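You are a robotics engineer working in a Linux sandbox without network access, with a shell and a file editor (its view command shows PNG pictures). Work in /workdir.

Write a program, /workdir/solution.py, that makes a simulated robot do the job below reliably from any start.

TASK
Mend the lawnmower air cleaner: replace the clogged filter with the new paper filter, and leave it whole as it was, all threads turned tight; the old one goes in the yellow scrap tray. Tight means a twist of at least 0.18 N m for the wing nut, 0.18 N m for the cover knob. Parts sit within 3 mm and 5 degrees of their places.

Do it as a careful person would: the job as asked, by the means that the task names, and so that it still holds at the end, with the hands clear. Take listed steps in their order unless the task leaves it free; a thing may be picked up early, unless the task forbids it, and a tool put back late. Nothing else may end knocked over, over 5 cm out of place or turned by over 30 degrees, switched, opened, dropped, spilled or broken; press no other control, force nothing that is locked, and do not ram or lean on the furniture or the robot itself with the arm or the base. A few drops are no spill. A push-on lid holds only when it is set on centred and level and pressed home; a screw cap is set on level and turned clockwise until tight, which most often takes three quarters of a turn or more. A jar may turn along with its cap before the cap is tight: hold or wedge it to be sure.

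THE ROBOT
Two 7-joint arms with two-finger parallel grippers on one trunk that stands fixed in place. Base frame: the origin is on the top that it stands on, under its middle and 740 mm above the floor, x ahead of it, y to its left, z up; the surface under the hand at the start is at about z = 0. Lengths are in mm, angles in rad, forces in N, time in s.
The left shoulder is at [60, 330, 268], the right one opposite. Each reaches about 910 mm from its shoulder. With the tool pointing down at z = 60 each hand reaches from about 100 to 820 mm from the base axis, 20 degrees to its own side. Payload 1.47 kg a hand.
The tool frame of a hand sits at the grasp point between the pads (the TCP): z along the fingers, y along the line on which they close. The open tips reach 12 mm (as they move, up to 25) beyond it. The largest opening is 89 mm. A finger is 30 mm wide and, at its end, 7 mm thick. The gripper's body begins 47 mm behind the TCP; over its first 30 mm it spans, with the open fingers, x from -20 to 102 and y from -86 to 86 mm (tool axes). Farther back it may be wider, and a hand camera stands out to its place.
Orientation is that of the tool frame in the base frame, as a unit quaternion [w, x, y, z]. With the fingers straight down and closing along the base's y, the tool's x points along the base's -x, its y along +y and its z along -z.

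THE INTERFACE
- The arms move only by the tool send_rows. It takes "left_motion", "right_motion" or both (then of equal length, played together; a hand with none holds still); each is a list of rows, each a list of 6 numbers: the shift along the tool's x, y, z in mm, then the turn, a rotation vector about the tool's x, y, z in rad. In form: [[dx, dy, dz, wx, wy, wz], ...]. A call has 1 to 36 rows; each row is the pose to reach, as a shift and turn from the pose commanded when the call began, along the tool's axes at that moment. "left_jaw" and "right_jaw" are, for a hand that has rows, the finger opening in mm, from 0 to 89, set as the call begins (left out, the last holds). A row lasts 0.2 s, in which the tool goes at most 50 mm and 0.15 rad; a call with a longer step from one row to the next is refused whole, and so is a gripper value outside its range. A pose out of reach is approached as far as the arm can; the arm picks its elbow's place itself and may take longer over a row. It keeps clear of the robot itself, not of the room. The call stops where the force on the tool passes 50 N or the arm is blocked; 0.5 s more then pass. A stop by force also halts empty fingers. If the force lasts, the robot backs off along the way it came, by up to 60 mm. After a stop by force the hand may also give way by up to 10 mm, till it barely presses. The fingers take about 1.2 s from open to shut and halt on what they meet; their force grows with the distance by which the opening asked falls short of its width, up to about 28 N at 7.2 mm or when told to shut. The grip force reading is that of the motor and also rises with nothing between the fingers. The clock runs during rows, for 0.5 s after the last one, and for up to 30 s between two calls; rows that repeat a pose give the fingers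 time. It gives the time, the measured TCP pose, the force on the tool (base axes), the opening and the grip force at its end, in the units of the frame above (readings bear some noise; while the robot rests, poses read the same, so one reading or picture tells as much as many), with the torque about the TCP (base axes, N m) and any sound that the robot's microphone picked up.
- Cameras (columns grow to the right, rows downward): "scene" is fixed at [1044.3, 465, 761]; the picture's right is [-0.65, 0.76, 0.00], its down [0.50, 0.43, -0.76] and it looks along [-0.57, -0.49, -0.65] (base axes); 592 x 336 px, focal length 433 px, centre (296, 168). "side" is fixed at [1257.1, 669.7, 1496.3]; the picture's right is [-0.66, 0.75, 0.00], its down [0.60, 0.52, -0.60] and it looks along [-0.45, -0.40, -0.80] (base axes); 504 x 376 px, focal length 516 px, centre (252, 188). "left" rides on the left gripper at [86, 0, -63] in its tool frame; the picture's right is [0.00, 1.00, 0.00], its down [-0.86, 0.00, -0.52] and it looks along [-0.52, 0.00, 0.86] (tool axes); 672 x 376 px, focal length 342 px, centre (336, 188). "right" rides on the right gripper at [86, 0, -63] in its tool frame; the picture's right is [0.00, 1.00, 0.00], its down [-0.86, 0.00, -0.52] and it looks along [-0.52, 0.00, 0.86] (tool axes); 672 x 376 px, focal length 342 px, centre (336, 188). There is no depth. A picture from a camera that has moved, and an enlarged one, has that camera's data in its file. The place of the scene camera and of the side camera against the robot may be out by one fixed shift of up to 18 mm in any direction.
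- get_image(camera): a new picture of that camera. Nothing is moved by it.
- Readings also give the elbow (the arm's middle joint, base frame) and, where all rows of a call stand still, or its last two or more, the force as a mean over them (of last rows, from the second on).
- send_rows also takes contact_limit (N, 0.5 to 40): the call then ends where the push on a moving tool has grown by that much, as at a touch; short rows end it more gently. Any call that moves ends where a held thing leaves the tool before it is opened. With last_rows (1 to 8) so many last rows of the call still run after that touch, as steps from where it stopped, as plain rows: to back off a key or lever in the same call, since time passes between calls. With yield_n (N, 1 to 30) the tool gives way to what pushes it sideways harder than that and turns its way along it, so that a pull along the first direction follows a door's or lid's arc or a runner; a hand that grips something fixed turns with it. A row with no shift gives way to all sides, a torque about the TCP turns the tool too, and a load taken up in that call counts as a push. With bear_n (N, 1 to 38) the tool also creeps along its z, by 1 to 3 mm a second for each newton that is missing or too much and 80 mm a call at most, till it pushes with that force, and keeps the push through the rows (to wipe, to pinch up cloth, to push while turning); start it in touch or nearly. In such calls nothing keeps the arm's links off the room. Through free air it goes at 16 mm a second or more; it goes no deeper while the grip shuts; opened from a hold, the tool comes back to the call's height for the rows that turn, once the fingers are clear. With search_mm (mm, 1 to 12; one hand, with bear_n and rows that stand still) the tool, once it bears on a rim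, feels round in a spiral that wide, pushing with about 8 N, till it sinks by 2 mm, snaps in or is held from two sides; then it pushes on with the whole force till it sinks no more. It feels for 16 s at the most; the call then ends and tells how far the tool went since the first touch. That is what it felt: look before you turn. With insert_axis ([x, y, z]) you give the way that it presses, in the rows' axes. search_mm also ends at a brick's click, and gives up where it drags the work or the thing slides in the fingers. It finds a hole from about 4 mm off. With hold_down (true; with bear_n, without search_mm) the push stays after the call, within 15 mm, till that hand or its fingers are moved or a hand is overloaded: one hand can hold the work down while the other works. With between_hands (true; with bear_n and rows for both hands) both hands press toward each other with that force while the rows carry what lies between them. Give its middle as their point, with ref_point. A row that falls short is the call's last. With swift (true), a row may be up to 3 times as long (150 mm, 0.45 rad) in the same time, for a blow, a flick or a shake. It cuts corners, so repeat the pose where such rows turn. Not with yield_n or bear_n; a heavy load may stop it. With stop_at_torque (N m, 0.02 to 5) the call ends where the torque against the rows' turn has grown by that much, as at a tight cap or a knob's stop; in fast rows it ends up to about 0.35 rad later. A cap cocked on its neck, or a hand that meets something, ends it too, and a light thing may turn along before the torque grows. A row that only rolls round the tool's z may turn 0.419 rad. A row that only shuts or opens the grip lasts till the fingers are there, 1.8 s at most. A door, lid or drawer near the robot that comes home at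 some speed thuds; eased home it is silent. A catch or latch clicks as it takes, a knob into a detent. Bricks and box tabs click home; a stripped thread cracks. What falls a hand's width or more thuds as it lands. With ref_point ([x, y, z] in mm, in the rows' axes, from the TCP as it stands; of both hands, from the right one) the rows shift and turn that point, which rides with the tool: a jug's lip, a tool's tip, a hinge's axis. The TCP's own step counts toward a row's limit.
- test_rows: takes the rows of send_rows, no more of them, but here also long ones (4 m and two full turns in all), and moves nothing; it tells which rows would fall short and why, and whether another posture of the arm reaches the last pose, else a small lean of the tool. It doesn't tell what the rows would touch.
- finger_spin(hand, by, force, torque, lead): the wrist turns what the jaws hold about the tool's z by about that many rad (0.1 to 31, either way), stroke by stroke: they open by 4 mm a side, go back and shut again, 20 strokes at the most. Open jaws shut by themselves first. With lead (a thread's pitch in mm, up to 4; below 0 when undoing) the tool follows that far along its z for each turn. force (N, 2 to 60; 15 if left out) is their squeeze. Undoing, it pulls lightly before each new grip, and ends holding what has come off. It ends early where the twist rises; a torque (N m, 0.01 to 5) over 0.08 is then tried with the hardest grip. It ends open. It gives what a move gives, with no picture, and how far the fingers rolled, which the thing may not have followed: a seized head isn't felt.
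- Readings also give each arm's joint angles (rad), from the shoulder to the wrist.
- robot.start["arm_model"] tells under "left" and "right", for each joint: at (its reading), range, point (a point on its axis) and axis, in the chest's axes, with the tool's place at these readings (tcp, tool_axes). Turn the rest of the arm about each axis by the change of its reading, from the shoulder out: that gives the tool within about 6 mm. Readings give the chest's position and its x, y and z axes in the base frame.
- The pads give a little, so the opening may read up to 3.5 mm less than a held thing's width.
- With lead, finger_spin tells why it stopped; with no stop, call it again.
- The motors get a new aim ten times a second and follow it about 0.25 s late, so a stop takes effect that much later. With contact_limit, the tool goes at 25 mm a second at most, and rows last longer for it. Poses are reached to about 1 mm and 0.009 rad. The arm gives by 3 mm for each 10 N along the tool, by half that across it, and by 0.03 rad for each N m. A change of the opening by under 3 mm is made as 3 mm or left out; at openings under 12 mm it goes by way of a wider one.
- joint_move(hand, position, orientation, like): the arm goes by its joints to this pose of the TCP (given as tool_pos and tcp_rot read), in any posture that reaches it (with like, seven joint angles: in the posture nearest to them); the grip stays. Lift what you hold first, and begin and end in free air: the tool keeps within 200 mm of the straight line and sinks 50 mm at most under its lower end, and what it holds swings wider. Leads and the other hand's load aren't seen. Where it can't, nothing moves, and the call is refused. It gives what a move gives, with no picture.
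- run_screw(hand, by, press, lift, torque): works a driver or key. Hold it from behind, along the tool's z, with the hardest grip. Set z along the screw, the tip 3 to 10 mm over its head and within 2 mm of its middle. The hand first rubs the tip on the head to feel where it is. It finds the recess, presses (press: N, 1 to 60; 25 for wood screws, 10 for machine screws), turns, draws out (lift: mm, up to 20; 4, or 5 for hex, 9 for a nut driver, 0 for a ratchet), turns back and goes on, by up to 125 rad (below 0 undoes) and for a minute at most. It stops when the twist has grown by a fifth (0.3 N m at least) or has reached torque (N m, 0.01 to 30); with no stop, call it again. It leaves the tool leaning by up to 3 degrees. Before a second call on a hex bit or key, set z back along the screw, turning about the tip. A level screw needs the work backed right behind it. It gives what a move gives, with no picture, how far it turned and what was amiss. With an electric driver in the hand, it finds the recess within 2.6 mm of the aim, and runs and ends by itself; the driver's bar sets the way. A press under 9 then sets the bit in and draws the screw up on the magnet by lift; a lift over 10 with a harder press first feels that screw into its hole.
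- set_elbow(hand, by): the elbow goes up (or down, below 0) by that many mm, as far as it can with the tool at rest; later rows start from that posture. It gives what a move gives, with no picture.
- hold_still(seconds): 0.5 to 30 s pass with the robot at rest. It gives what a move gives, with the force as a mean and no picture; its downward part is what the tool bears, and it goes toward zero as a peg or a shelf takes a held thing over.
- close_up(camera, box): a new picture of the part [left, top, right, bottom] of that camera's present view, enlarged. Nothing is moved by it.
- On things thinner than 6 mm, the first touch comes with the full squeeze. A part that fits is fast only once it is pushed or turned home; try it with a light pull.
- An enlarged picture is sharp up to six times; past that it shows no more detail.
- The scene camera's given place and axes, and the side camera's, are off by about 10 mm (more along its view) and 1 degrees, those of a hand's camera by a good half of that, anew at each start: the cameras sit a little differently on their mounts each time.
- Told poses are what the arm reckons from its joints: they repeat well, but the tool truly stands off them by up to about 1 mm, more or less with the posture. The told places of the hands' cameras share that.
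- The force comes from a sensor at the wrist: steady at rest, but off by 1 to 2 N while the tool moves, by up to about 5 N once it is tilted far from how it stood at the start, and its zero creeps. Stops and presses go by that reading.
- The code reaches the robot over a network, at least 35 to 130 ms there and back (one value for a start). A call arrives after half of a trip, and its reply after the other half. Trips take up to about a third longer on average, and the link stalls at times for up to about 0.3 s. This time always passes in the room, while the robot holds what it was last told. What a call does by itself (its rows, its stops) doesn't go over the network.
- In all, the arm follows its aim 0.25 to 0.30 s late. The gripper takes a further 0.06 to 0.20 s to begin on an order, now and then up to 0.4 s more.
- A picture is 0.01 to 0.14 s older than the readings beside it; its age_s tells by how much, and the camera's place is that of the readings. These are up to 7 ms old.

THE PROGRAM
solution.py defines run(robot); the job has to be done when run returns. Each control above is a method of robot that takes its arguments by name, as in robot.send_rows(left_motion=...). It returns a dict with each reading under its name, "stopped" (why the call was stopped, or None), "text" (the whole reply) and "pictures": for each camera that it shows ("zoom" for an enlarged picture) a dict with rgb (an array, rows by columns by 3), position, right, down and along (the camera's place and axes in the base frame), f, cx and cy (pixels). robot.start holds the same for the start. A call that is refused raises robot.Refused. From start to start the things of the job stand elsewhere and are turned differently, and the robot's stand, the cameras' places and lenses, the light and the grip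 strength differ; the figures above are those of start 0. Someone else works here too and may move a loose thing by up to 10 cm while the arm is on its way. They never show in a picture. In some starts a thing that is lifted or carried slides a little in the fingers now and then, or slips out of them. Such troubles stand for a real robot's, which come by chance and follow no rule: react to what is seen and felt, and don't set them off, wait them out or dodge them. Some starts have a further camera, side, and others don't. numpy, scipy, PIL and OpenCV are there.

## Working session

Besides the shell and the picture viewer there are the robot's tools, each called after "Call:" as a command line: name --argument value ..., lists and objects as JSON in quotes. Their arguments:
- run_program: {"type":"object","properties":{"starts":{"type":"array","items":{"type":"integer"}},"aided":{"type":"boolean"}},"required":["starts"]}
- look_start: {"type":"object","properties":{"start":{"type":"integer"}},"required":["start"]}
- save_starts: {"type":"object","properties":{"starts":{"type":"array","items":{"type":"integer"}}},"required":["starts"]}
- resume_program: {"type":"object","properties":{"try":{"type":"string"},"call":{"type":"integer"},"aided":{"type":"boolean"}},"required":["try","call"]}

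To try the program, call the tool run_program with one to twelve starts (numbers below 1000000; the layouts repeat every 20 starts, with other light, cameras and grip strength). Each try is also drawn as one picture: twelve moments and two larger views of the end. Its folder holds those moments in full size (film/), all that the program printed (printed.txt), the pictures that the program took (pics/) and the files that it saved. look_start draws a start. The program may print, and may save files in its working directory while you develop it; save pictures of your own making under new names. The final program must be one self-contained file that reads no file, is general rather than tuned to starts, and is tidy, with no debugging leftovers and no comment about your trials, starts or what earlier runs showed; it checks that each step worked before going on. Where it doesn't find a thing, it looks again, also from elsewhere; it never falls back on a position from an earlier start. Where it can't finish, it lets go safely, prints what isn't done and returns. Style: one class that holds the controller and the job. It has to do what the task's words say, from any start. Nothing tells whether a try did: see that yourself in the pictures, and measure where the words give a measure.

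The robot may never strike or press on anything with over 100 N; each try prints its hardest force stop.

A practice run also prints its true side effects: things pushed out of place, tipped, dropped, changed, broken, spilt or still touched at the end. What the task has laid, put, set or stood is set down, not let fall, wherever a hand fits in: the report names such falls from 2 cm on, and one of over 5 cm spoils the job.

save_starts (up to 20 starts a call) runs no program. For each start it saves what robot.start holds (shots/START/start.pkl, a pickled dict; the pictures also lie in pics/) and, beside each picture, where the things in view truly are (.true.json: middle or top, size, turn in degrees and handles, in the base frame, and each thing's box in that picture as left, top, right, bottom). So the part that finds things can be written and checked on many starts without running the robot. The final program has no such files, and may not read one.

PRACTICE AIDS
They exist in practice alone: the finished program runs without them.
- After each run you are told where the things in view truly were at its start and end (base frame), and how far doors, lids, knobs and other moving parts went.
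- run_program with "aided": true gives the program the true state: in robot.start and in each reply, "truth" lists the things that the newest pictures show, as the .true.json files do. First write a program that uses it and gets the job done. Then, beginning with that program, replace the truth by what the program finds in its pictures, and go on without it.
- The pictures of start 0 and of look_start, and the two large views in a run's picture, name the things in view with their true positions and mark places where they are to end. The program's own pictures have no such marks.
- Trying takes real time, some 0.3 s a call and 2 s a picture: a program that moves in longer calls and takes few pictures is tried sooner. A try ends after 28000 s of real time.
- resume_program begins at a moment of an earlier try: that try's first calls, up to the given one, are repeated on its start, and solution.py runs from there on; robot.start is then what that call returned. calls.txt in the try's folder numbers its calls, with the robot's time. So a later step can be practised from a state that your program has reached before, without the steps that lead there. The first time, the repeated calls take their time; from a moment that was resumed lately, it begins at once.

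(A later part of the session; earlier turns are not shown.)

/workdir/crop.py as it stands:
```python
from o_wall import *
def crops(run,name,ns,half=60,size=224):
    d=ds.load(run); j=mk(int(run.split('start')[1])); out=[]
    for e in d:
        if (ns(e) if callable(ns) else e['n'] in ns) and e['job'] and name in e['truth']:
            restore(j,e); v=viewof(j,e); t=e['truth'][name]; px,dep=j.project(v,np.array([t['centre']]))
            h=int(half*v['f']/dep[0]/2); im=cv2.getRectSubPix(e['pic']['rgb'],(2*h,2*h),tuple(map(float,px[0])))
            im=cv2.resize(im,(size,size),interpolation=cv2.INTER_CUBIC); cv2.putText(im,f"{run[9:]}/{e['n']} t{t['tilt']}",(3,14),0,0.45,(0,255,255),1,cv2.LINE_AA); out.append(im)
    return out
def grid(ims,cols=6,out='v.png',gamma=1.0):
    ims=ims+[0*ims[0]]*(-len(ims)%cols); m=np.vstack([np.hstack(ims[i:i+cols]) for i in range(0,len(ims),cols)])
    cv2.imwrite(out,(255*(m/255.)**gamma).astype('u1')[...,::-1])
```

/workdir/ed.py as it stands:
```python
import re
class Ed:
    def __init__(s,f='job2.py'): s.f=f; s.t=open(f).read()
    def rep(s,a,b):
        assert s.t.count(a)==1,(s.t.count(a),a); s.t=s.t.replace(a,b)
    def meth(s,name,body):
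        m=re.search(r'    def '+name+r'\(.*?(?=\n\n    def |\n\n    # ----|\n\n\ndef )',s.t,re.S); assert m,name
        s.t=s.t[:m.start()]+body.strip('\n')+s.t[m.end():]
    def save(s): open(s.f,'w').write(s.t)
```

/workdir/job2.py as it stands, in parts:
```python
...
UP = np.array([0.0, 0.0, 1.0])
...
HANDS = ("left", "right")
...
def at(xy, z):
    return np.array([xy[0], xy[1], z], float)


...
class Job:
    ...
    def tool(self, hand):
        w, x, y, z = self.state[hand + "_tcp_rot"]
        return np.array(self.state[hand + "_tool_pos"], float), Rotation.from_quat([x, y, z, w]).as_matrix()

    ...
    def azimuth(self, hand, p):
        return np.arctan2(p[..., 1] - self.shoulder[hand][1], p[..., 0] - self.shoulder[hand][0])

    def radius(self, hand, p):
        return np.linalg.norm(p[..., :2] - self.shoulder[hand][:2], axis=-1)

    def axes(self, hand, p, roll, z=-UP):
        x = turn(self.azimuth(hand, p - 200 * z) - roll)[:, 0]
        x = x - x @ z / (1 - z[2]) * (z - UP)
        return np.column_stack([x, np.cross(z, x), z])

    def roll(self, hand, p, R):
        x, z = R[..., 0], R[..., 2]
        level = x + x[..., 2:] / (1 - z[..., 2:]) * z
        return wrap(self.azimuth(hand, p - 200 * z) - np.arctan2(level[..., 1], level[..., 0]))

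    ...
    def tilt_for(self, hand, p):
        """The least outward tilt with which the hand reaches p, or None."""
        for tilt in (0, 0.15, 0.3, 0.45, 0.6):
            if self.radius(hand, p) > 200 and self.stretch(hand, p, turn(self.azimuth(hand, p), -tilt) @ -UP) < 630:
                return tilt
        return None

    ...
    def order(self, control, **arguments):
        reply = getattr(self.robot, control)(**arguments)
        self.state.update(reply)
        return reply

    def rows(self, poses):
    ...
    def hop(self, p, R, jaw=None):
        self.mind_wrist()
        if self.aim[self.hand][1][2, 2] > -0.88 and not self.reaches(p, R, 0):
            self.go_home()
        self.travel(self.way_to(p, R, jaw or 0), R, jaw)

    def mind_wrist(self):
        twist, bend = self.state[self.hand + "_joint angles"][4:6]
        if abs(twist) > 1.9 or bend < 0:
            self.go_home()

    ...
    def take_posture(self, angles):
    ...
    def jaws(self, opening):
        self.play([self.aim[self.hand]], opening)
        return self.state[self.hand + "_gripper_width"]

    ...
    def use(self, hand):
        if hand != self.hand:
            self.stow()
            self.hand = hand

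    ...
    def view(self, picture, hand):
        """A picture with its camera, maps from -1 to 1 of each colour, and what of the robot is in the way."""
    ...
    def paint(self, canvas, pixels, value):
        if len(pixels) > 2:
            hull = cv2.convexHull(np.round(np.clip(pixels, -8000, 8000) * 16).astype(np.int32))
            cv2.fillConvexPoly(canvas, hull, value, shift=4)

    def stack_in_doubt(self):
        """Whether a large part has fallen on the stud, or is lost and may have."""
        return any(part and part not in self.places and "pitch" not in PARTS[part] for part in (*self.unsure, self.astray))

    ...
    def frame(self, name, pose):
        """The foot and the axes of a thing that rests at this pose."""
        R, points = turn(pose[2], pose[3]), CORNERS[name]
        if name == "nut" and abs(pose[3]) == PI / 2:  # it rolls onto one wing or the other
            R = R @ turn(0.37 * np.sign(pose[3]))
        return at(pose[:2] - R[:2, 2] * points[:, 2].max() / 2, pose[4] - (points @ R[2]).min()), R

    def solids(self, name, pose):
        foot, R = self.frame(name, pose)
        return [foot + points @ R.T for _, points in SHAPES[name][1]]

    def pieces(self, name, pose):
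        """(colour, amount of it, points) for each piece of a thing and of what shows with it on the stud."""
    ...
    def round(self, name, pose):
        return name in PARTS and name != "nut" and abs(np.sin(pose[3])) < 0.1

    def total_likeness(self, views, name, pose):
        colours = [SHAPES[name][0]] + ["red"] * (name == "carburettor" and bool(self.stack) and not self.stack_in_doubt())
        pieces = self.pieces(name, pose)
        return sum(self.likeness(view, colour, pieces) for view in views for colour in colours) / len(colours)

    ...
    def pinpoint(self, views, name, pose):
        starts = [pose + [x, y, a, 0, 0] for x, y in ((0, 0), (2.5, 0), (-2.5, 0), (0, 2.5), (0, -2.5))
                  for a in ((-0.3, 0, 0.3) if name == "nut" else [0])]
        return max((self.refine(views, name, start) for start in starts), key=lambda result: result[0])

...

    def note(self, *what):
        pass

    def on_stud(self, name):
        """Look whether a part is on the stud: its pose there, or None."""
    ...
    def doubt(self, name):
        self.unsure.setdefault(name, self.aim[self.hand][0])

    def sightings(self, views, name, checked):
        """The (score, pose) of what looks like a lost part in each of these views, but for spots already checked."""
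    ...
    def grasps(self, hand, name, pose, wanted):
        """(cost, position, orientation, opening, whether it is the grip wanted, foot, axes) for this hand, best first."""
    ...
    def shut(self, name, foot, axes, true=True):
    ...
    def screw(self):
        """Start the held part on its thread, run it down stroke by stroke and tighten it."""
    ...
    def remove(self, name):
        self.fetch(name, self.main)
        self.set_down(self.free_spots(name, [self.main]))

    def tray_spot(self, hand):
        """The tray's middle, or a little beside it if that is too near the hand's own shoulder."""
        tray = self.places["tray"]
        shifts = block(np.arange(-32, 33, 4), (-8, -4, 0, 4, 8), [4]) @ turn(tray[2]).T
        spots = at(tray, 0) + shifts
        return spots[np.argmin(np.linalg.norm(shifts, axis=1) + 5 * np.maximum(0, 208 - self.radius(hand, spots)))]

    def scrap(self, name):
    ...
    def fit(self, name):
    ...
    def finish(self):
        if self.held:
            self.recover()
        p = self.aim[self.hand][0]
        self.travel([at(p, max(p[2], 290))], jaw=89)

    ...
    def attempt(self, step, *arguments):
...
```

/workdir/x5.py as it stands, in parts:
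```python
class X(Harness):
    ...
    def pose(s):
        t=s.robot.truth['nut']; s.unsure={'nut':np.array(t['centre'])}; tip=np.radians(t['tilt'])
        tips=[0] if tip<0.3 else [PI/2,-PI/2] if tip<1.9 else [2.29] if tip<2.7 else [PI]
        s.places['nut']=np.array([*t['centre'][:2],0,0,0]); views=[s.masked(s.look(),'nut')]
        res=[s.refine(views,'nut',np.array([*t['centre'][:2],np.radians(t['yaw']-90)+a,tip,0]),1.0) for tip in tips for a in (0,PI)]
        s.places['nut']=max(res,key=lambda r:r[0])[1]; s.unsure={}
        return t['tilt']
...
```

```bash
cd /workdir; grep -c leant runs/065*/trace.txt | tr '\n' ' '; grep -l CRASH runs/0[456]*/printed.txt; cat > p37.py <<'E'
from ed import Ed
e=Ed()
def doc(sig,text):
    e.rep(f'    def {sig}:\n', f'    def {sig}:\n        """{text}"""\n')
doc('tool(self, hand)',"A hand's measured position and orientation.")
doc('azimuth(self, hand, p)',"The direction in which p lies from the hand's shoulder, seen from above.")
doc('radius(self, hand, p)',"How far p lies from the hand's shoulder, seen from above.")
doc('axes(self, hand, p, roll, z=-UP)',"The orientation of a hand at p that has this roll and points along z.")
doc('roll(self, hand, p, R)',"The roll of a hand at this pose.")
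doc('order(self, control, **arguments)',"Call a control of the robot and keep its readings.")
doc('rows(self, poses)',"Poses as rows for the hand in use.")
doc('hop(self, p, R, jaw=None)',"Go to a pose, over whatever stands in between.")
doc('mind_wrist(self)',"Straighten out a wrist that has wound up or flipped over.")
doc('take_posture(self, angles)',"Go to these joint angles if that is safe; returns whether the arm did.")
doc('jaws(self, opening)',"Set the opening; returns the one reached.")
doc('use(self, hand)',"Make this the hand in use.")
doc('paint(self, canvas, pixels, value)',"Fill the convex hull of some pixels.")
doc('solids(self, name, pose)',"The points of each of a thing's pieces, in the base frame.")
doc('round(self, name, pose)',"Whether a thing at this pose looks the same at any heading.")
doc('total_likeness(self, views, name, pose)',"The likeness of a thing at this pose, summed over views.")
doc('pinpoint(self, views, name, pose)',"The best edge fit near a pose: (how well, pose).")
doc('doubt(self, name)',"Have a part looked for before it is next handled.")
doc('shut(self, name, foot, axes, true=True)',"Grip a part that has this foot and these axes, and check the grip by its width.")
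doc('remove(self, name)',"Take a part off the stud and set it down on the bench.")
doc('scrap(self, name)',"Set a part down in the tray and see that it is in there.")
doc('fit(self, name)',"Put a part on the stud, and tighten it or see that it is on its seat.")
doc('finish(self)',"Leave the hand empty and clear of the work.")
doc('attempt(self, step, *arguments)',"Carry out a step, recovering and trying again when it goes wrong.")
e.rep('''        """Start the held part on its thread, run it down stroke by stroke and tighten it."""''',
      '''        """Start the held part on its thread, run it down stroke by stroke and tighten it; returns the twist reached."""''')
e.rep('''                    return self.note("tight", np.round(torques[-3:], 2))''','''                    return np.mean(torques[-3:])''')
e.rep('''            self.screw()
''','''            print(f"The {name} is tight at {self.screw():.2f} N m.")
''')
e.rep('''        self.robot = robot
''','''        self.robot = robot
        self.mishaps = RuntimeError, ValueError, LookupError, robot.Refused
''')
e.rep('''            except (RuntimeError, self.robot.Refused) as error:''','''            except self.mishaps as error:''')
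e.rep('''contextlib.suppress(RuntimeError, self.robot.Refused)''','''contextlib.suppress(*self.mishaps)''')
e.save()
E
python p37.py; cat > mkfinal.py <<'E'
import re,ast
t=open('job2.py').read()
t=t.replace('''    def note(self, *what):
        pass

''','')
t=re.sub(r'(?m)^ +self\.note\(.*\n','',t)
assert 'note(' not in t
ast.parse(t); open('solution.py','w').write(t)
E
python mkfinal.py; python -m pyflakes solution.py; awk 'length>135{print FILENAME":"FNR": "length": "$0}' job2.py; grep -n "#" solution.py | cut -c1-170
```

```text
runs/065_start412/trace.txt:0 runs/065_start413/trace.txt:0 runs/065_start414/trace.txt:0 runs/065_start415/trace.txt:0 runs/065_start416/trace.txt:0 runs/065_start417/trace.txt:0 runs/065_start418/trace.txt:0 runs/065_start419/trace.txt:0 runs/040_start108/printed.txt
runs/041_start108/printed.txt
runs/042_start108/printed.txt
runs/043_start108/printed.txt
runs/044_start108/printed.txt
runs/045_start108/printed.txt
runs/050_start209/printed.txt
runs/052_start209/printed.txt
runs/054_start211/printed.txt
job2.py:203: 138:                 local += [(68, v, 10, 0, 72) for v in (-21, -7, 7, 21)] + [(52, 0, 18, 28, 68), (35, 0, 16, 0, 64), (35, -25, 10, 42, 52)]
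job2.py:281: 139:         cost = np.linalg.norm(grid - self.places["carburettor"][:2], axis=1) + 6 * np.maximum(0, 60 - room) + 30 * np.maximum(0, 25 - room)
job2.py:670: 136:         for _, _, points in sorted(self.pieces(name, pose), key=lambda piece: np.linalg.norm(piece[2].mean(axis=0) - view["position"])):
job2.py:697: 136:         scale = np.array([slack, slack, 1e-3 if self.round(name, pose) else 0.5, 5, 5, 12, 0.008, 0.008, 0.008])[:9 if calibrate else 3]
job2.py:768: 152:             groups += [[np.array([*xy, heading, tip, floor]) for xy in spots for heading in group] for group in headings for floor in np.unique(floors)]
job2.py:772: 138:         """Below 0 where something of a part's colour was all along. The nut, which mirrors what is near it, gets credit for being new."""
job2.py:795: 136:         return max(((likeness + 2 * edges, pose) for likeness, edges, pose in results), key=lambda result: result[0], default=(0, None))
job2.py:968: 140:             sightings += [(score - np.linalg.norm((pose - rough)[:2]) / 1500, pose) for score, pose in self.sightings(views, name, checked)]
job2.py:996: 146:             self.places["carburettor"] = pose if moved > 1.2 + 7 * self.stack_in_doubt() else np.append(0.7 * last[:2] + 0.3 * pose[:2], pose[2:])
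job2.py:1019: 137:             stud, part, tray = (self.tilt_for(hand, p) for p in (at(self.places["carburettor"], 290), at(self.places["new filter"], 100),
job2.py:1355: 140:                 self.use(min(HANDS, key=lambda h: self.grasps(h, name, self.places[name], tilt)[0][0] + 6 * (h != hand) + (h != self.hand)))
46:# seat: height of its foot on the carburettor; rest: how high over the seat it stops when merely put on the stud;
47:# width: where it is gripped for fitting; pitch: of its thread; tips: how far its axis can be from upright once it has fallen.
55:# Ways to grip a part, the one for fitting it first: the jaws' directions, how high on it they pinch, and its width there.
64:BASE, STUD_TOP = 78, 168  # heights of the stud's foot and top
65:PERCH = 60  # what rests higher than this is up on the carburettor
66:FINGER = 24  # from the TCP to the fingertips
67:CLEAR = 2.3  # how far the fingertips stay above what a low part stands on
68:TOPPLE = 0.95  # a low part that is let go more tipped than this does not fall upright
69:TIGHT = 0.32  # N m, well over the least that is asked
70:PLAIN_POSTURE = np.array([0.5, -0.43, 0.0, 1.98, 0.0, 1.59, 0.0])  # joint angles: elbow up, fingers down
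72:# What things look like: a colour, and convex pieces with how much of that colour each shows.
95:# The rest of the carburettor: bracket, barrel, bowl, filter base and stud; and the label on its plate.
115:        self.aim = {hand: self.tool(hand) for hand in HANDS}  # the poses last commanded
116:        self.mount = {hand: np.zeros(6) for hand in HANDS}  # each camera's shift and turn from its told place
117:        self.main = self.hand = "right"  # the hand that works on the stud, and the hand in use
118:        self.stack = ["old filter", "nut", "cover", "knob"]  # what is on the stud, from below
119:        self.places = {}  # poses of the other things
120:        self.unsure = {}  # parts that may have fallen or been pushed, and where they were then
121:        self.astray = None  # a part on the stud that may sit there askew or loose, after a mishap
124:        self.width = 0.0  # the opening at which it is held
125:        self.grip = None  # the held part's foot and axes in the tool frame
126:        self.true_grip = False  # whether it is held as was meant, and not just somehow
127:        self.regrips = 0  # how often it has been set down to get that grip; other grips are tried as this grows
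128:        self.searches = 0  # how often a part has been sought since one was last lifted
129:        self.released = {}  # the tool's orientation when each part was set down
130:        self.missed = []  # tool poses from which a part could not be seen, gripped or set down
131:        self.first_views = []  # the bench before any part was moved
132:        self.wood = np.zeros(BENCH.shape[:2])  # evidence that the bench is bare
133:        self.wall = np.zeros(2), 1000.0  # its normal and its distance from the origin
135:    # ---- Arm geometry
184:    # ---- Free space
238:        swept = [(x, y, -55 - back, 20) for x, y in ((86, 0), (0, knuckle), (0, -knuckle)) for back in (40, 80)]  # going in and out
250:        cost += 4 * np.maximum(0, outward - 0.35) * (self.radius(hand, P) < 680)  # the wrist may flip over
253:        cost += 0.5 * np.maximum(0, 130 - self.wall_gap(P - 322 * z))  # the wrist, once the hand has backed off
256:        housing = P - 247 * z + 76 * np.cross(z, aside) + 55 * aside  # of the wrist's motor
258:        if hand == self.hand:  # else the hand in use will make way
299:    # ---- Moving
312:            if np.linalg.norm(swing - rows[-1][3:]) > PI:  # past half a turn: go on the same way round
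452:            if wrist[2] > 720 and self.wall_gap(wrist) < 350:  # the wall bears a shelf
512:    # ---- Seeing
523:        plain = 0.22 + cast + rg - gb  # neither green nor yellow
573:                local = TRAY_WALLS * ("nut" in but)  # their gleam looks like metal
592:        if name == "nut" and abs(pose[3]) == PI / 2:  # it rolls onto one wing or the other
661:        if "filter" in name and results and pose[3] == PI / 2:  # either of its red ends may have been taken for the other
778:        if name == "nut":  # it fills no more than a third of the square around it
808:        if name == "carburettor":  # where its plate runs out of the picture, the edges tell more than the colour
900:        cost += np.maximum(0, np.maximum(130 - np.linalg.norm(P[:, :2], axis=1), -P[:, 0])) / 5  # not behind the mast
923:        elif name in ("knob", "new filter") and pose[3] == rough[3] == PI / 2:  # on its side, its two ends look alike
934:            checked += [] if last is None else [last[:2]]  # what can never be lifted there is taken for a look-alike
982:            if pose is None and trial and self.stack and not self.held:  # its topmost part may have been knocked askew
998:        for self.hand, side in zip(HANDS, (1, -1)):  # unwinding the last joint draws the elbow in, away from any wall
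1079:    # ---- Handling
1220:        early = 24 if name in self.unsure else 12  # it may have slid down in the fingers
1308:                if np.mean(torques[-3:]) > TIGHT:  # single readings chatter
1334:    # ---- The job
python3.13: No module named pyflakes
```

```bash
cd /workdir && grep -h CRASH runs/0[456]*/printed.txt | cut -c1-260; cat > p38.py <<'E'
from ed import Ed
e=Ed()
e.rep('''                local += [(68, v, 10, 0, 72) for v in (-21, -7, 7, 21)] + [(52, 0, 18, 28, 68), (35, 0, 16, 0, 64), (35, -25, 10, 42, 52)]
''','''                local += [(68, v, 10, 0, 72) for v in (-21, -7, 7, 21)]
                local += [(52, 0, 18, 28, 68), (35, 0, 16, 0, 64), (35, -25, 10, 42, 52)]
''')
e.rep('''        cost = np.linalg.norm(grid - self.places["carburettor"][:2], axis=1) + 6 * np.maximum(0, 60 - room) + 30 * np.maximum(0, 25 - room)
''','''        cost = np.linalg.norm(grid - self.places["carburettor"][:2], axis=1)
        cost += 6 * np.maximum(0, 60 - room) + 30 * np.maximum(0, 25 - room)
''')
e.rep('''        marks = []
        for _, _, points in sorted(self.pieces(name, pose), key=lambda piece: np.linalg.norm(piece[2].mean(axis=0) - view["position"])):
''','''        solids, marks = [points for _, _, points in self.pieces(name, pose)], []
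        for points in sorted(solids, key=lambda solid: np.linalg.norm(solid.mean(axis=0) - view["position"])):
''')
e.rep('''        scale = np.array([slack, slack, 1e-3 if self.round(name, pose) else 0.5, 5, 5, 12, 0.008, 0.008, 0.008])[:9 if calibrate else 3]
''','''        scale = np.array([slack, slack, 1e-3 if self.round(name, pose) else 0.5] + [5, 5, 12, 0.008, 0.008, 0.008] * calibrate)
''')
e.rep('''            groups += [[np.array([*xy, heading, tip, floor]) for xy in spots for heading in group] for group in headings for floor in np.unique(floors)]
''','''            groups += [[np.array([*xy, heading, tip, floor]) for xy in spots for heading in group]
                       for group in headings for floor in np.unique(floors)]
''')
e.rep('''        """Below 0 where something of a part's colour was all along. The nut, which mirrors what is near it, gets credit for being new."""
''','''        """Below 0 where something of a part's colour was all along. The nut, which is hard to make out, gains by being new."""
''')
e.rep('''        return max(((likeness + 2 * edges, pose) for likeness, edges, pose in results), key=lambda result: result[0], default=(0, None))
''','''        scored = [(likeness + 2 * edges, pose) for likeness, edges, pose in results]
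        return max(scored, key=lambda result: result[0], default=(0, None))
''')
e.rep('''            sightings += [(score - np.linalg.norm((pose - rough)[:2]) / 1500, pose) for score, pose in self.sightings(views, name, checked)]
''','''            sightings += [(score - np.linalg.norm((pose - rough)[:2]) / 1500, pose)
                          for score, pose in self.sightings(views, name, checked)]
''')
e.rep('''            self.places["carburettor"] = pose if moved > 1.2 + 7 * self.stack_in_doubt() else np.append(0.7 * last[:2] + 0.3 * pose[:2], pose[2:])
''','''            if moved <= 1.2 + 7 * self.stack_in_doubt():  # within the error of one picture
                pose[:2] = 0.7 * last[:2] + 0.3 * pose[:2]
            self.places["carburettor"] = pose
''')
e.rep('''            stud, part, tray = (self.tilt_for(hand, p) for p in (at(self.places["carburettor"], 290), at(self.places["new filter"], 100),
                                                                 self.tray_spot(hand) + 160 * UP))
''','''            goals = at(self.places["carburettor"], 290), at(self.places["new filter"], 100), self.tray_spot(hand) + 160 * UP
            stud, part, tray = (self.tilt_for(hand, p) for p in goals)
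''')
e.rep('''                self.use(min(HANDS, key=lambda h: self.grasps(h, name, self.places[name], tilt)[0][0] + 6 * (h != hand) + (h != self.hand)))
''','''                costs = {h: self.grasps(h, name, self.places[name], tilt)[0][0] + 6 * (h != hand) + (h != self.hand) for h in HANDS}
                self.use(min(costs, key=costs.get))
''')
e.save()
E
python p38.py; python mkfinal.py; cp job2.py job2_p38.py; awk 'length>132{n++} END{print n" long lines"}' solution.py; wc -l solution.py; python - <<'E'
import ast,re
t=open('/workdir/solution.py').read(); tree=ast.parse(t)
names=[n.name for n in ast.walk(tree) if isinstance(n,ast.FunctionDef)]+[x.id for n in tree.body if isinstance(n,ast.Assign) for tg in n.targets for x in ast.walk(tg) if isinstance(x,ast.Name)]
print('used once:',[n for n in names if len(re.findall(r'\b'+n+r'\b',t))<2])
for f in ast.walk(tree):
    if isinstance(f,ast.FunctionDef):
        st={n.id for n in ast.walk(f) if isinstance(n,ast.Name) and isinstance(n.ctx,ast.Store)}|{a.arg for a in f.args.args}
        ld={n.id for n in ast.walk(f) if isinstance(n,ast.Name) and isinstance(n.ctx,ast.Load)}
        if st-ld-{'_','self'}: print(f.name,st-ld-{'_','self'})
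E
OMP_NUM_THREADS=1 timeout 400 python o_ex.py 065_start412 065_start418
```

```text
 180P(!est 0 d1 c16) {c20 no way of reaching the knob was found} {c22 no way of reaching the knob was found} {c24 no way of reaching the knob was found} {c26 no way of reaching the knob was found} {c28 no way of reaching the knob was found} {c30 no way of reac
 180P {c21 the fingers touched something on the way to the } 180P {c39 the fingers touched something on the way to the } 180P {c59 the fingers touched something on the way to the } 180P {c78 the knob is stuck} {c80 it found no way there; nothing moved} {c82 it
CRASH 2 Refused('it found no way there; nothing moved') [('order', 256), ('f', 1337), ('call', 68), ('_answer', 54)]
CRASH 3 Refused('it found no way there; nothing moved') [('order', 256), ('f', 1350), ('call', 68), ('_answer', 54)]
CRASH 4 Refused('it found no way there; nothing moved') [('order', 265), ('f', 1357), ('call', 68), ('_answer', 54)]
 180P {c21 the fingers touched something on the way to the } 180P {c39 the fingers touched something on the way to the } 180P {c59 the fingers touched something on the way to the } 180P {c80 the fingers touched something on the way to the } 180P {c101 the fing
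 c878 new filter: 90 180(!est 0 d0 c919) {c953 the nut did not catch its thread} 0 {c977 the nut slipped out of the fingers} 131CRASH 1001 KeyError('cap') [('travel', 334), ('play', 1433), ('play', 289), ('order', 1416)]
 40P(!est 24 d1 c13) {c22 the knob found no footing} {c25 the knob found no footing} {c28 the knob found no footing} {c31 the knob found no footing} {c34 the knob found no footing} {c37 the knob found no footing} {c40 the knob found no footing} {c43 the knob f
 c64 cover: {c262 the cover is nowhere to be seen} {c479 the cover is nowhere to be seen} {c609 stopped in row 4 (left hand): the arm was blocke} {c786 the cover is nowhere to be seen} {c978 the cover is nowhere to be seen}CRASH 1001 KeyError('cap') [('examine
6 long lines
1464 solution.py
used once: ['__init__']
065_start412 293 3 knob off2 180 166.0 -> 180 180 [0.8 0.4] z0 0.83=0.41 0.21 t3.1 | 0.57=0.29 0.14 t0.4 1
065_start412 328 3 knob off8 180 -150.0 -> 180 180 [ 1. -0.] z0 0.91=0.49 0.21 t3.1 | 0.54=0.32 0.11 t0.4 1
065_start412 363 3 knob off28 0 108.0 -> 0 -0 [ 0.2 -0.5] z0 1.07=0.46 0.30 t0.0 | 1.07=0.46 0.30 t0.0 2
065_start418 161 3 new filter off1 0 153.0 -> 0 0 [-0.5 -1.1] z0 1.36=0.61 0.37 t0.0 | 0.92=0.51 0.21 t3.1 2
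065_start418 252 3 cover off2 0 -173.0 -> 0 0 [-0.6 -1.4] z0 1.36=0.76 0.30 t0.0 | 0.64=0.48 0.08 t0.2 2
065_start418 275 3 cover off1 0 -171.0 -> 0 0 [ 0.1 -0.9] z0 1.35=0.76 0.30 t0.0 | 0.64=0.48 0.08 t0.2 2
065_start418 309 3 cover off1 0 -56.0 -> 0 0 [-0.1 -0.6] z0 1.42=0.80 0.31 t0.0 | 0.69=0.52 0.08 t0.2 1
```

Call:
run_program --starts '[500,501,502,503,504,505,506,507,508,509,510,511]' --aided false

```text
start 500: the program ran to its end; ended at 671 s after 317 calls; force stops 0; side effects: none; picture: runs/066_start500/film.png
truly, at the start (base frame, mm): mower carburettor middle [591.0, -50.0, 84.0], turned 177.0 degrees; paper filter middle [389.0, 72.0, 26.0], turned -1.0 degrees; air filter cover middle [591.0, -50.0, 113.0], turned 177.0 degrees; cover knob middle [591.0, -50.0, 163.0], turned 177.0 degrees; yellow scrap tray top [820.0, -108.0, 4.0], turned 180.0 degrees; leaflet middle [600.0, -311.0, 133.0], turned -178.0 degrees
truly, at the end (base frame, mm): mower carburettor middle [591.0, -50.0, 84.0], turned 177.0 degrees; paper filter middle [592.0, -50.0, 104.0], turned -18.0 degrees; air filter cover middle [592.0, -50.0, 113.0], turned 177.0 degrees; cover knob middle [591.0, -50.0, 164.0], turned 15.0 degrees; clogged filter middle [821.0, -108.0, 30.0], turned 157.0 degrees; yellow scrap tray top [820.0, -108.0, 4.0], turned -180.0 degrees; leaflet middle [600.0, -311.0, 133.0], turned -178.0 degrees; yellow scrap tray middle [820.0, -108.0, 18.0], turned -180.0 degrees; pliers middle [800.0, 202.0, 8.0], turned 178.0 degrees
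The nut is tight at 0.37 N m.
The knob is tight at 0.34 N m.
The new filter is fitted, both threads are tight and the old filter is in the tray.

start 501: the program ran to its end; ended at 750 s after 324 calls; force stops 0; side effects: none; picture: runs/066_start501/film.png
truly, at the start (base frame, mm): mower carburettor middle [357.0, 60.0, 84.0], turned -88.0 degrees; paper filter middle [386.0, -177.0, 26.0], turned -145.0 degrees; air filter cover middle [357.0, 60.0, 113.0], turned -88.0 degrees; cover knob middle [357.0, 60.0, 163.0], turned -88.0 degrees; yellow scrap tray top [458.0, 270.0, 4.0], turned -90.0 degrees; yellow scrap tray middle [458.0, 270.0, 18.0], turned -90.0 degrees; pliers middle [148.0, 250.0, 8.0], turned -92.0 degrees
truly, at the end (base frame, mm): mower carburettor middle [357.0, 60.0, 84.0], turned -88.0 degrees; paper filter middle [386.0, -177.0, 26.0], turned -145.0 degrees; air filter cover middle [200.0, -71.0, 41.0], turned -105.0 degrees; wing nut middle [451.0, -3.0, 6.0], turned -175.0 degrees; cover knob middle [201.0, 80.0, 10.0], turned 94.0 degrees; clogged filter middle [357.0, 60.0, 104.0], turned -88.0 degrees; yellow scrap tray top [458.0, 270.0, 4.0], turned -90.0 degrees; leaflet middle [698.0, 137.0, 133.0], turned -87.0 degrees; yellow scrap tray middle [458.0, 270.0, 18.0], turned -90.0 degrees
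Trouble: the nut slipped out of the fingers.
Trouble: the grip missed the nut.
Trouble: the None slipped out of the fingers.
Trouble: the grip missed the nut.
Trouble: the None slipped out of the fingers.
Trouble: the grip missed the nut.
Trouble: the None slipped out of the fingers.
Trouble: a pose was out of reach.
Trouble: the fingers touched something on the way to the nut.
Trouble: the grip missed the nut.
Not done: take off the nut, put the old filter in the tray, fit the new filter, fit the nut, fit the cover, fit the knob.

start 502: the program ran to its end; ended at 702 s after 295 calls; force stops 0; side effects: none; picture: runs/066_start502/film.png
truly, at the start (base frame, mm): mower carburettor middle [151.0, 113.0, 84.0], turned -151.0 degrees; paper filter middle [235.0, -147.0, 26.0], turned 63.0 degrees; air filter cover middle [151.0, 113.0, 113.0], turned -151.0 degrees; cover knob middle [151.0, 113.0, 163.0], turned -151.0 degrees; yellow scrap tray top [301.0, -21.0, 4.0], turned -39.0 degrees; leaflet middle [537.0, -75.0, 133.0], turned -137.0 degrees; yellow scrap tray middle [301.0, -21.0, 18.0], turned -39.0 degrees
truly, at the end (base frame, mm): mower carburettor middle [152.0, 114.0, 84.0], turned -151.0 degrees; paper filter middle [152.0, 114.0, 104.0], turned 157.0 degrees; air filter cover middle [152.0, 114.0, 113.0], turned -152.0 degrees; cover knob middle [152.0, 114.0, 164.0], turned 46.0 degrees; clogged filter middle [300.0, -21.0, 30.0], turned 161.0 degrees; yellow scrap tray top [301.0, -21.0, 4.0], turned -39.0 degrees; yellow scrap tray middle [301.0, -21.0, 18.0], turned -39.0 degrees; leaflet middle [537.0, -75.0, 133.0], turned -137.0 degrees; pliers middle [211.0, 355.0, 8.0], turned -137.0 degrees
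Trouble: the other hand is in the way.
Trouble: the other hand is in the way.
Trouble: the other hand is in the way.
Trouble: the other hand is in the way.
Trouble: the other hand is in the way.
Trouble: the other hand is in the way.
Trouble: the other hand is in the way.
Trouble: the other hand is in the way.
Trouble: the other hand is in the way.
The nut is tight at 0.36 N m.
The knob is tight at 0.34 N m.
The new filter is fitted, both threads are tight and the old filter is in the tray.

start 503: the program ran to its end; ended at 658 s after 288 calls; force stops 0; side effects: none; picture: runs/066_start503/film.png
truly, at the start (base frame, mm): mower carburettor middle [427.0, 38.0, 84.0], turned -110.0 degrees; paper filter middle [487.0, -270.0, 26.0], turned -158.0 degrees; air filter cover middle [427.0, 38.0, 113.0], turned -110.0 degrees; cover knob middle [427.0, 38.0, 163.0], turned -110.0 degrees; yellow scrap tray top [458.0, 270.0, 4.0], turned -90.0 degrees
truly, at the end (base frame, mm): mower carburettor middle [427.0, 37.0, 84.0], turned -110.0 degrees; paper filter middle [427.0, 36.0, 104.0], turned -81.0 degrees; air filter cover middle [426.0, 36.0, 113.0], turned -110.0 degrees; cover knob middle [427.0, 37.0, 164.0], turned 86.0 degrees; clogged filter middle [458.0, 270.0, 30.0], turned -143.0 degrees; yellow scrap tray top [458.0, 270.0, 4.0], turned -90.0 degrees; leaflet middle [686.0, 178.0, 133.0], turned -95.0 degrees; yellow scrap tray middle [458.0, 270.0, 18.0], turned -90.0 degrees
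The nut is tight at 0.36 N m.
The knob is tight at 0.34 N m.
The new filter is fitted, both threads are tight and the old filter is in the tray.

start 504: the program ran to its end; ended at 647 s after 282 calls; force stops 0; side effects: none; picture: runs/066_start504/film.png
truly, at the start (base frame, mm): mower carburettor middle [213.0, -43.0, 84.0], turned -92.0 degrees; paper filter middle [316.0, -229.0, 26.0], turned -40.0 degrees; air filter cover middle [213.0, -43.0, 113.0], turned -92.0 degrees; cover knob middle [213.0, -43.0, 163.0], turned -92.0 degrees; yellow scrap tray top [358.0, 170.0, 4.0], turned -90.0 degrees; leaflet middle [560.0, 113.0, 133.0], turned -93.0 degrees; yellow scrap tray middle [358.0, 170.0, 18.0], turned -90.0 degrees
truly, at the end (base frame, mm): mower carburettor middle [213.0, -43.0, 84.0], turned -93.0 degrees; paper filter middle [213.0, -43.0, 104.0], turned -53.0 degrees; air filter cover middle [214.0, -43.0, 113.0], turned -95.0 degrees; cover knob middle [213.0, -43.0, 164.0], turned 93.0 degrees; clogged filter middle [362.0, 170.0, 30.0], turned -38.0 degrees; yellow scrap tray top [358.0, 170.0, 4.0], turned -90.0 degrees; yellow scrap tray middle [358.0, 170.0, 18.0], turned -90.0 degrees; pliers middle [48.0, 150.0, 8.0], turned -92.0 degrees; leaflet middle [560.0, 113.0, 133.0], turned -93.0 degrees
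The nut is tight at 0.33 N m.
The knob is tight at 0.33 N m.
The new filter is fitted, both threads are tight and the old filter is in the tray.

start 505: the program ran to its end; ended at 260 s after 115 calls; force stops 0; side effects: none; picture: runs/066_start505/film.png
truly, at the start (base frame, mm): mower carburettor middle [605.0, -64.0, 84.0], turned -160.0 degrees; paper filter middle [408.0, 71.0, 26.0], turned 61.0 degrees; air filter cover middle [605.0, -64.0, 113.0], turned -160.0 degrees; cover knob middle [605.0, -64.0, 163.0], turned -160.0 degrees; yellow scrap tray top [820.0, -108.0, 4.0], turned 180.0 degrees
truly, at the end (base frame, mm): mower carburettor middle [605.0, -64.0, 84.0], turned -160.0 degrees; paper filter middle [408.0, 71.0, 26.0], turned 61.0 degrees; air filter cover middle [605.0, -64.0, 113.0], turned -160.0 degrees; cover knob middle [411.0, -60.0, 10.0], turned 59.0 degrees; yellow scrap tray top [820.0, -108.0, 4.0], turned 180.0 degrees; leaflet middle [704.0, -318.0, 133.0], turned 170.0 degrees
Trouble: stopped in row 8 (right hand): the arm was blocked (forearm on something outside); the commanded pose is now the measured one.
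Trouble: stopped in row 6 (right hand): the arm was blocked (forearm on something outside); the commanded pose is now the measured one.
Trouble: stopped in row 5 (right hand): the arm was blocked (forearm on something outside); the commanded pose is now the measured one.
Trouble: stopped in row 5 (right hand): the arm was blocked (forearm on something outside); the commanded pose is now the measured one.
Trouble: stopped in row 6 (right hand): the arm was blocked (forearm on something outside); the commanded pose is now the measured one.
Trouble: stopped in row 6 (right hand): the arm was blocked (forearm on something outside); the commanded pose is now the measured one.
Trouble: stopped in row 6 (right hand): the arm was blocked (forearm on something outside); the commanded pose is now the measured one.
Trouble: stopped in row 6 (right hand): the arm was blocked; the commanded pose is now the measured one.
Trouble: stopped in row 7 (right hand): the arm was blocked; the commanded pose is now the measured one.
Trouble: stopped in row 8 (right hand): the arm was blocked; the commanded pose is now the measured one.
Not done: take off the knob, take off the cover, take off the nut, put the old filter in the tray, fit the new filter, fit the nut, fit the cover, fit the knob.
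Trouble: stopped in row 9 (right hand): the arm was blocked (forearm on something outside); the commanded pose is now the measured one.

start 506: the program ran to its end; ended at 723 s after 315 calls; force stops 0; side effects: none; picture: runs/066_start506/film.png
truly, at the start (base frame, mm): mower carburettor middle [612.0, 73.0, 84.0], turned 180.0 degrees; paper filter middle [444.0, 65.0, 26.0], turned -142.0 degrees; air filter cover middle [612.0, 73.0, 113.0], turned 180.0 degrees; cover knob middle [612.0, 73.0, 163.0], turned 180.0 degrees; yellow scrap tray top [820.0, -108.0, 4.0], turned 180.0 degrees; leaflet middle [560.0, -316.0, 133.0], turned -172.0 degrees
truly, at the end (base frame, mm): mower carburettor middle [612.0, 73.0, 84.0], turned 180.0 degrees; paper filter middle [612.0, 72.0, 104.0], turned -10.0 degrees; air filter cover middle [612.0, 72.0, 113.0], turned 179.0 degrees; cover knob middle [612.0, 73.0, 164.0], turned 14.0 degrees; clogged filter middle [819.0, -105.0, 30.0], turned 136.0 degrees; yellow scrap tray top [820.0, -108.0, 4.0], turned -180.0 degrees; leaflet middle [560.0, -316.0, 133.0], turned -172.0 degrees; pliers middle [800.0, 202.0, 8.0], turned 178.0 degrees; yellow scrap tray middle [820.0, -108.0, 18.0], turned -180.0 degrees
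The nut is tight at 0.36 N m.
The knob is tight at 0.34 N m.
The new filter is fitted, both threads are tight and the old filter is in the tray.

start 507: the program ran to its end; ended at 630 s after 266 calls; force stops 0; side effects: none; picture: runs/066_start507/film.png
truly, at the start (base frame, mm): mower carburettor middle [332.0, -43.0, 84.0], turned -97.0 degrees; paper filter middle [400.0, -203.0, 26.0], turned -2.0 degrees; air filter cover middle [332.0, -43.0, 113.0], turned -97.0 degrees; cover knob middle [332.0, -43.0, 163.0], turned -97.0 degrees; yellow scrap tray top [458.0, 270.0, 4.0], turned -90.0 degrees; leaflet middle [634.0, 69.0, 133.0], turned -91.0 degrees; yellow scrap tray middle [458.0, 270.0, 18.0], turned -90.0 degrees
truly, at the end (base frame, mm): mower carburettor middle [332.0, -42.0, 84.0], turned -97.0 degrees; paper filter middle [332.0, -42.0, 104.0], turned 1.0 degrees; air filter cover middle [332.0, -42.0, 113.0], turned -97.0 degrees; cover knob middle [332.0, -42.0, 164.0], turned 102.0 degrees; clogged filter middle [463.0, 271.0, 30.0], turned -15.0 degrees; leaflet middle [634.0, 69.0, 133.0], turned -91.0 degrees; yellow scrap tray middle [458.0, 270.0, 18.0], turned -90.0 degrees
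The nut is tight at 0.33 N m.
The knob is tight at 0.34 N m.
The new filter is fitted, both threads are tight and the old filter is in the tray.

start 508: the program ran to its end; ended at 652 s after 283 calls; force stops 0; side effects: none; picture: runs/066_start508/film.png
truly, at the start (base frame, mm): mower carburettor middle [337.0, -6.0, 84.0], turned -144.0 degrees; paper filter middle [189.0, -177.0, 26.0], turned -164.0 degrees; air filter cover middle [337.0, -6.0, 113.0], turned -144.0 degrees; cover knob middle [337.0, -6.0, 163.0], turned -144.0 degrees; yellow scrap tray top [515.0, 150.0, 4.0], turned -135.0 degrees; leaflet middle [586.0, -74.0, 133.0], turned -138.0 degrees
truly, at the end (base frame, mm): mower carburettor middle [337.0, -6.0, 84.0], turned -144.0 degrees; paper filter middle [337.0, -5.0, 104.0], turned -136.0 degrees; air filter cover middle [337.0, -6.0, 113.0], turned -146.0 degrees; cover knob middle [337.0, -6.0, 164.0], turned 50.0 degrees; clogged filter middle [518.0, 147.0, 30.0], turned -120.0 degrees; yellow scrap tray top [515.0, 150.0, 4.0], turned -135.0 degrees; leaflet middle [586.0, -74.0, 133.0], turned -138.0 degrees; yellow scrap tray middle [515.0, 150.0, 18.0], turned -135.0 degrees
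The nut is tight at 0.37 N m.
The knob is tight at 0.35 N m.
The new filter is fitted, both threads are tight and the old filter is in the tray.

start 509: the program ran to its end; ended at 641 s after 277 calls; force stops 0; side effects: none; picture: runs/066_start509/film.png
truly, at the start (base frame, mm): mower carburettor middle [248.0, -37.0, 84.0], turned -100.0 degrees; paper filter middle [359.0, -242.0, 26.0], turned 120.0 degrees; air filter cover middle [248.0, -37.0, 113.0], turned -100.0 degrees; cover knob middle [248.0, -37.0, 163.0], turned -100.0 degrees; yellow scrap tray top [358.0, 170.0, 4.0], turned -90.0 degrees; leaflet middle [555.0, -86.0, 133.0], turned -92.0 degrees; yellow scrap tray middle [358.0, 170.0, 18.0], turned -90.0 degrees
truly, at the end (base frame, mm): mower carburettor middle [248.0, -37.0, 84.0], turned -100.0 degrees; paper filter middle [248.0, -37.0, 104.0], turned 113.0 degrees; air filter cover middle [248.0, -37.0, 113.0], turned -100.0 degrees; cover knob middle [248.0, -37.0, 164.0], turned 97.0 degrees; clogged filter middle [361.0, 170.0, 30.0], turned -21.0 degrees; yellow scrap tray top [358.0, 170.0, 4.0], turned -90.0 degrees; yellow scrap tray middle [358.0, 170.0, 18.0], turned -90.0 degrees; leaflet middle [555.0, -86.0, 133.0], turned -92.0 degrees; pliers middle [48.0, 150.0, 8.0], turned -92.0 degrees
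The nut is tight at 0.36 N m.
The knob is tight at 0.32 N m.
The new filter is fitted, both threads are tight and the old filter is in the tray.

start 510: the program ran to its end; ended at 632 s after 267 calls; force stops 0; side effects: none; picture: runs/066_start510/film.png
truly, at the start (base frame, mm): mower carburettor middle [182.0, -15.0, 84.0], turned -77.0 degrees; paper filter middle [349.0, -254.0, 26.0], turned -169.0 degrees; air filter cover middle [182.0, -15.0, 113.0], turned -77.0 degrees; cover knob middle [182.0, -15.0, 163.0], turned -77.0 degrees; yellow scrap tray top [358.0, 170.0, 4.0], turned -90.0 degrees; leaflet middle [563.0, 83.0, 133.0], turned -87.0 degrees; yellow scrap tray middle [358.0, 170.0, 18.0], turned -90.0 degrees
truly, at the end (base frame, mm): mower carburettor middle [182.0, -15.0, 84.0], turned -77.0 degrees; air filter cover middle [182.0, -14.0, 113.0], turned -77.0 degrees; cover knob middle [182.0, -15.0, 164.0], turned 120.0 degrees; clogged filter middle [362.0, 170.0, 30.0], turned -27.0 degrees; yellow scrap tray top [358.0, 170.0, 4.0], turned -90.0 degrees; pliers middle [48.0, 150.0, 8.0], turned -92.0 degrees; yellow scrap tray middle [358.0, 170.0, 18.0], turned -90.0 degrees; leaflet middle [563.0, 83.0, 133.0], turned -87.0 degrees
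The nut is tight at 0.33 N m.
The knob is tight at 0.35 N m.
The new filter is fitted, both threads are tight and the old filter is in the tray.

start 511: the program ran to its end; ended at 723 s after 304 calls; force stops 0; side effects: none; picture: runs/066_start511/film.png
truly, at the start (base frame, mm): mower carburettor middle [153.0, -97.0, 84.0], turned -104.0 degrees; paper filter middle [283.0, -300.0, 26.0], turned 61.0 degrees; air filter cover middle [153.0, -97.0, 113.0], turned -104.0 degrees; cover knob middle [153.0, -97.0, 163.0], turned -104.0 degrees; yellow scrap tray top [258.0, 220.0, 4.0], turned -90.0 degrees; leaflet middle [485.0, 45.0, 133.0], turned -97.0 degrees
truly, at the end (base frame, mm): mower carburettor middle [153.0, -97.0, 84.0], turned -105.0 degrees; paper filter middle [153.0, -97.0, 104.0], turned -153.0 degrees; air filter cover middle [154.0, -97.0, 113.0], turned -104.0 degrees; cover knob middle [153.0, -97.0, 164.0], turned 87.0 degrees; clogged filter middle [258.0, 220.0, 30.0], turned 176.0 degrees; yellow scrap tray top [258.0, 220.0, 4.0], turned -90.0 degrees; leaflet middle [485.0, 45.0, 133.0], turned -97.0 degrees; yellow scrap tray middle [258.0, 220.0, 18.0], turned -90.0 degrees
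Trouble: the nut slipped out of the fingers.
The nut is tight at 0.36 N m.
The knob is tight at 0.32 N m.
The new filter is fitted, both threads are tight and the old filter is in the tray.
```

```bash
cd /workdir; cat job2.py dbg2.py > solution.py; sed -n 1,6p runs/066_start505/calls.txt | cut -c1-300; ls runs/066_start501/pics | head -80 | tr '\n' ' '
```

```text
1 2.1 s send_rows
2 4.2 s send_rows
3 8.4 s send_rows
4 12.3 s send_rows
5 12.5 s get_image
6 12.6 s get_image
000_left.json 000_left.png 000_right.json 000_right.png 000_scene.json 000_scene.png 000_side.json 000_side.png 006_left.json 006_left.png 007_right.json 007_right.png 014_left.json 014_left.png 016_left.json 016_left.png 019_left.json 019_left.png 021_left.json 021_left.png 024_left.json 024_left.png 075_left.json 075_left.png 077_left.json 077_left.png 092_left.json 092_left.png 094_left.json 094_left.png 097_left.json 097_left.png 154_left.json 154_left.png 157_left.json 157_left.png 159_left.json 159_left.png 160_left.json 160_left.png 163_left.json 163_left.png 166_left.json 166_left.png 170_left.json 170_left.png 183_left.json 183_left.png 186_left.json 186_left.png 189_left.json 189_left.png 203_left.json 203_left.png 206_left.json 206_left.png 209_left.json 209_left.png 219_left.json 219_left.png 221_left.json 221_left.png 224_left.json 224_left.png 225_left.json 225_left.png 228_left.json 228_left.png 231_left.json 231_left.png 234_left.json 234_left.png 237_left.json 237_left.png 241_left.json 241_left.png 244_left.json 244_left.png 247_left.json 247_left.png 
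```

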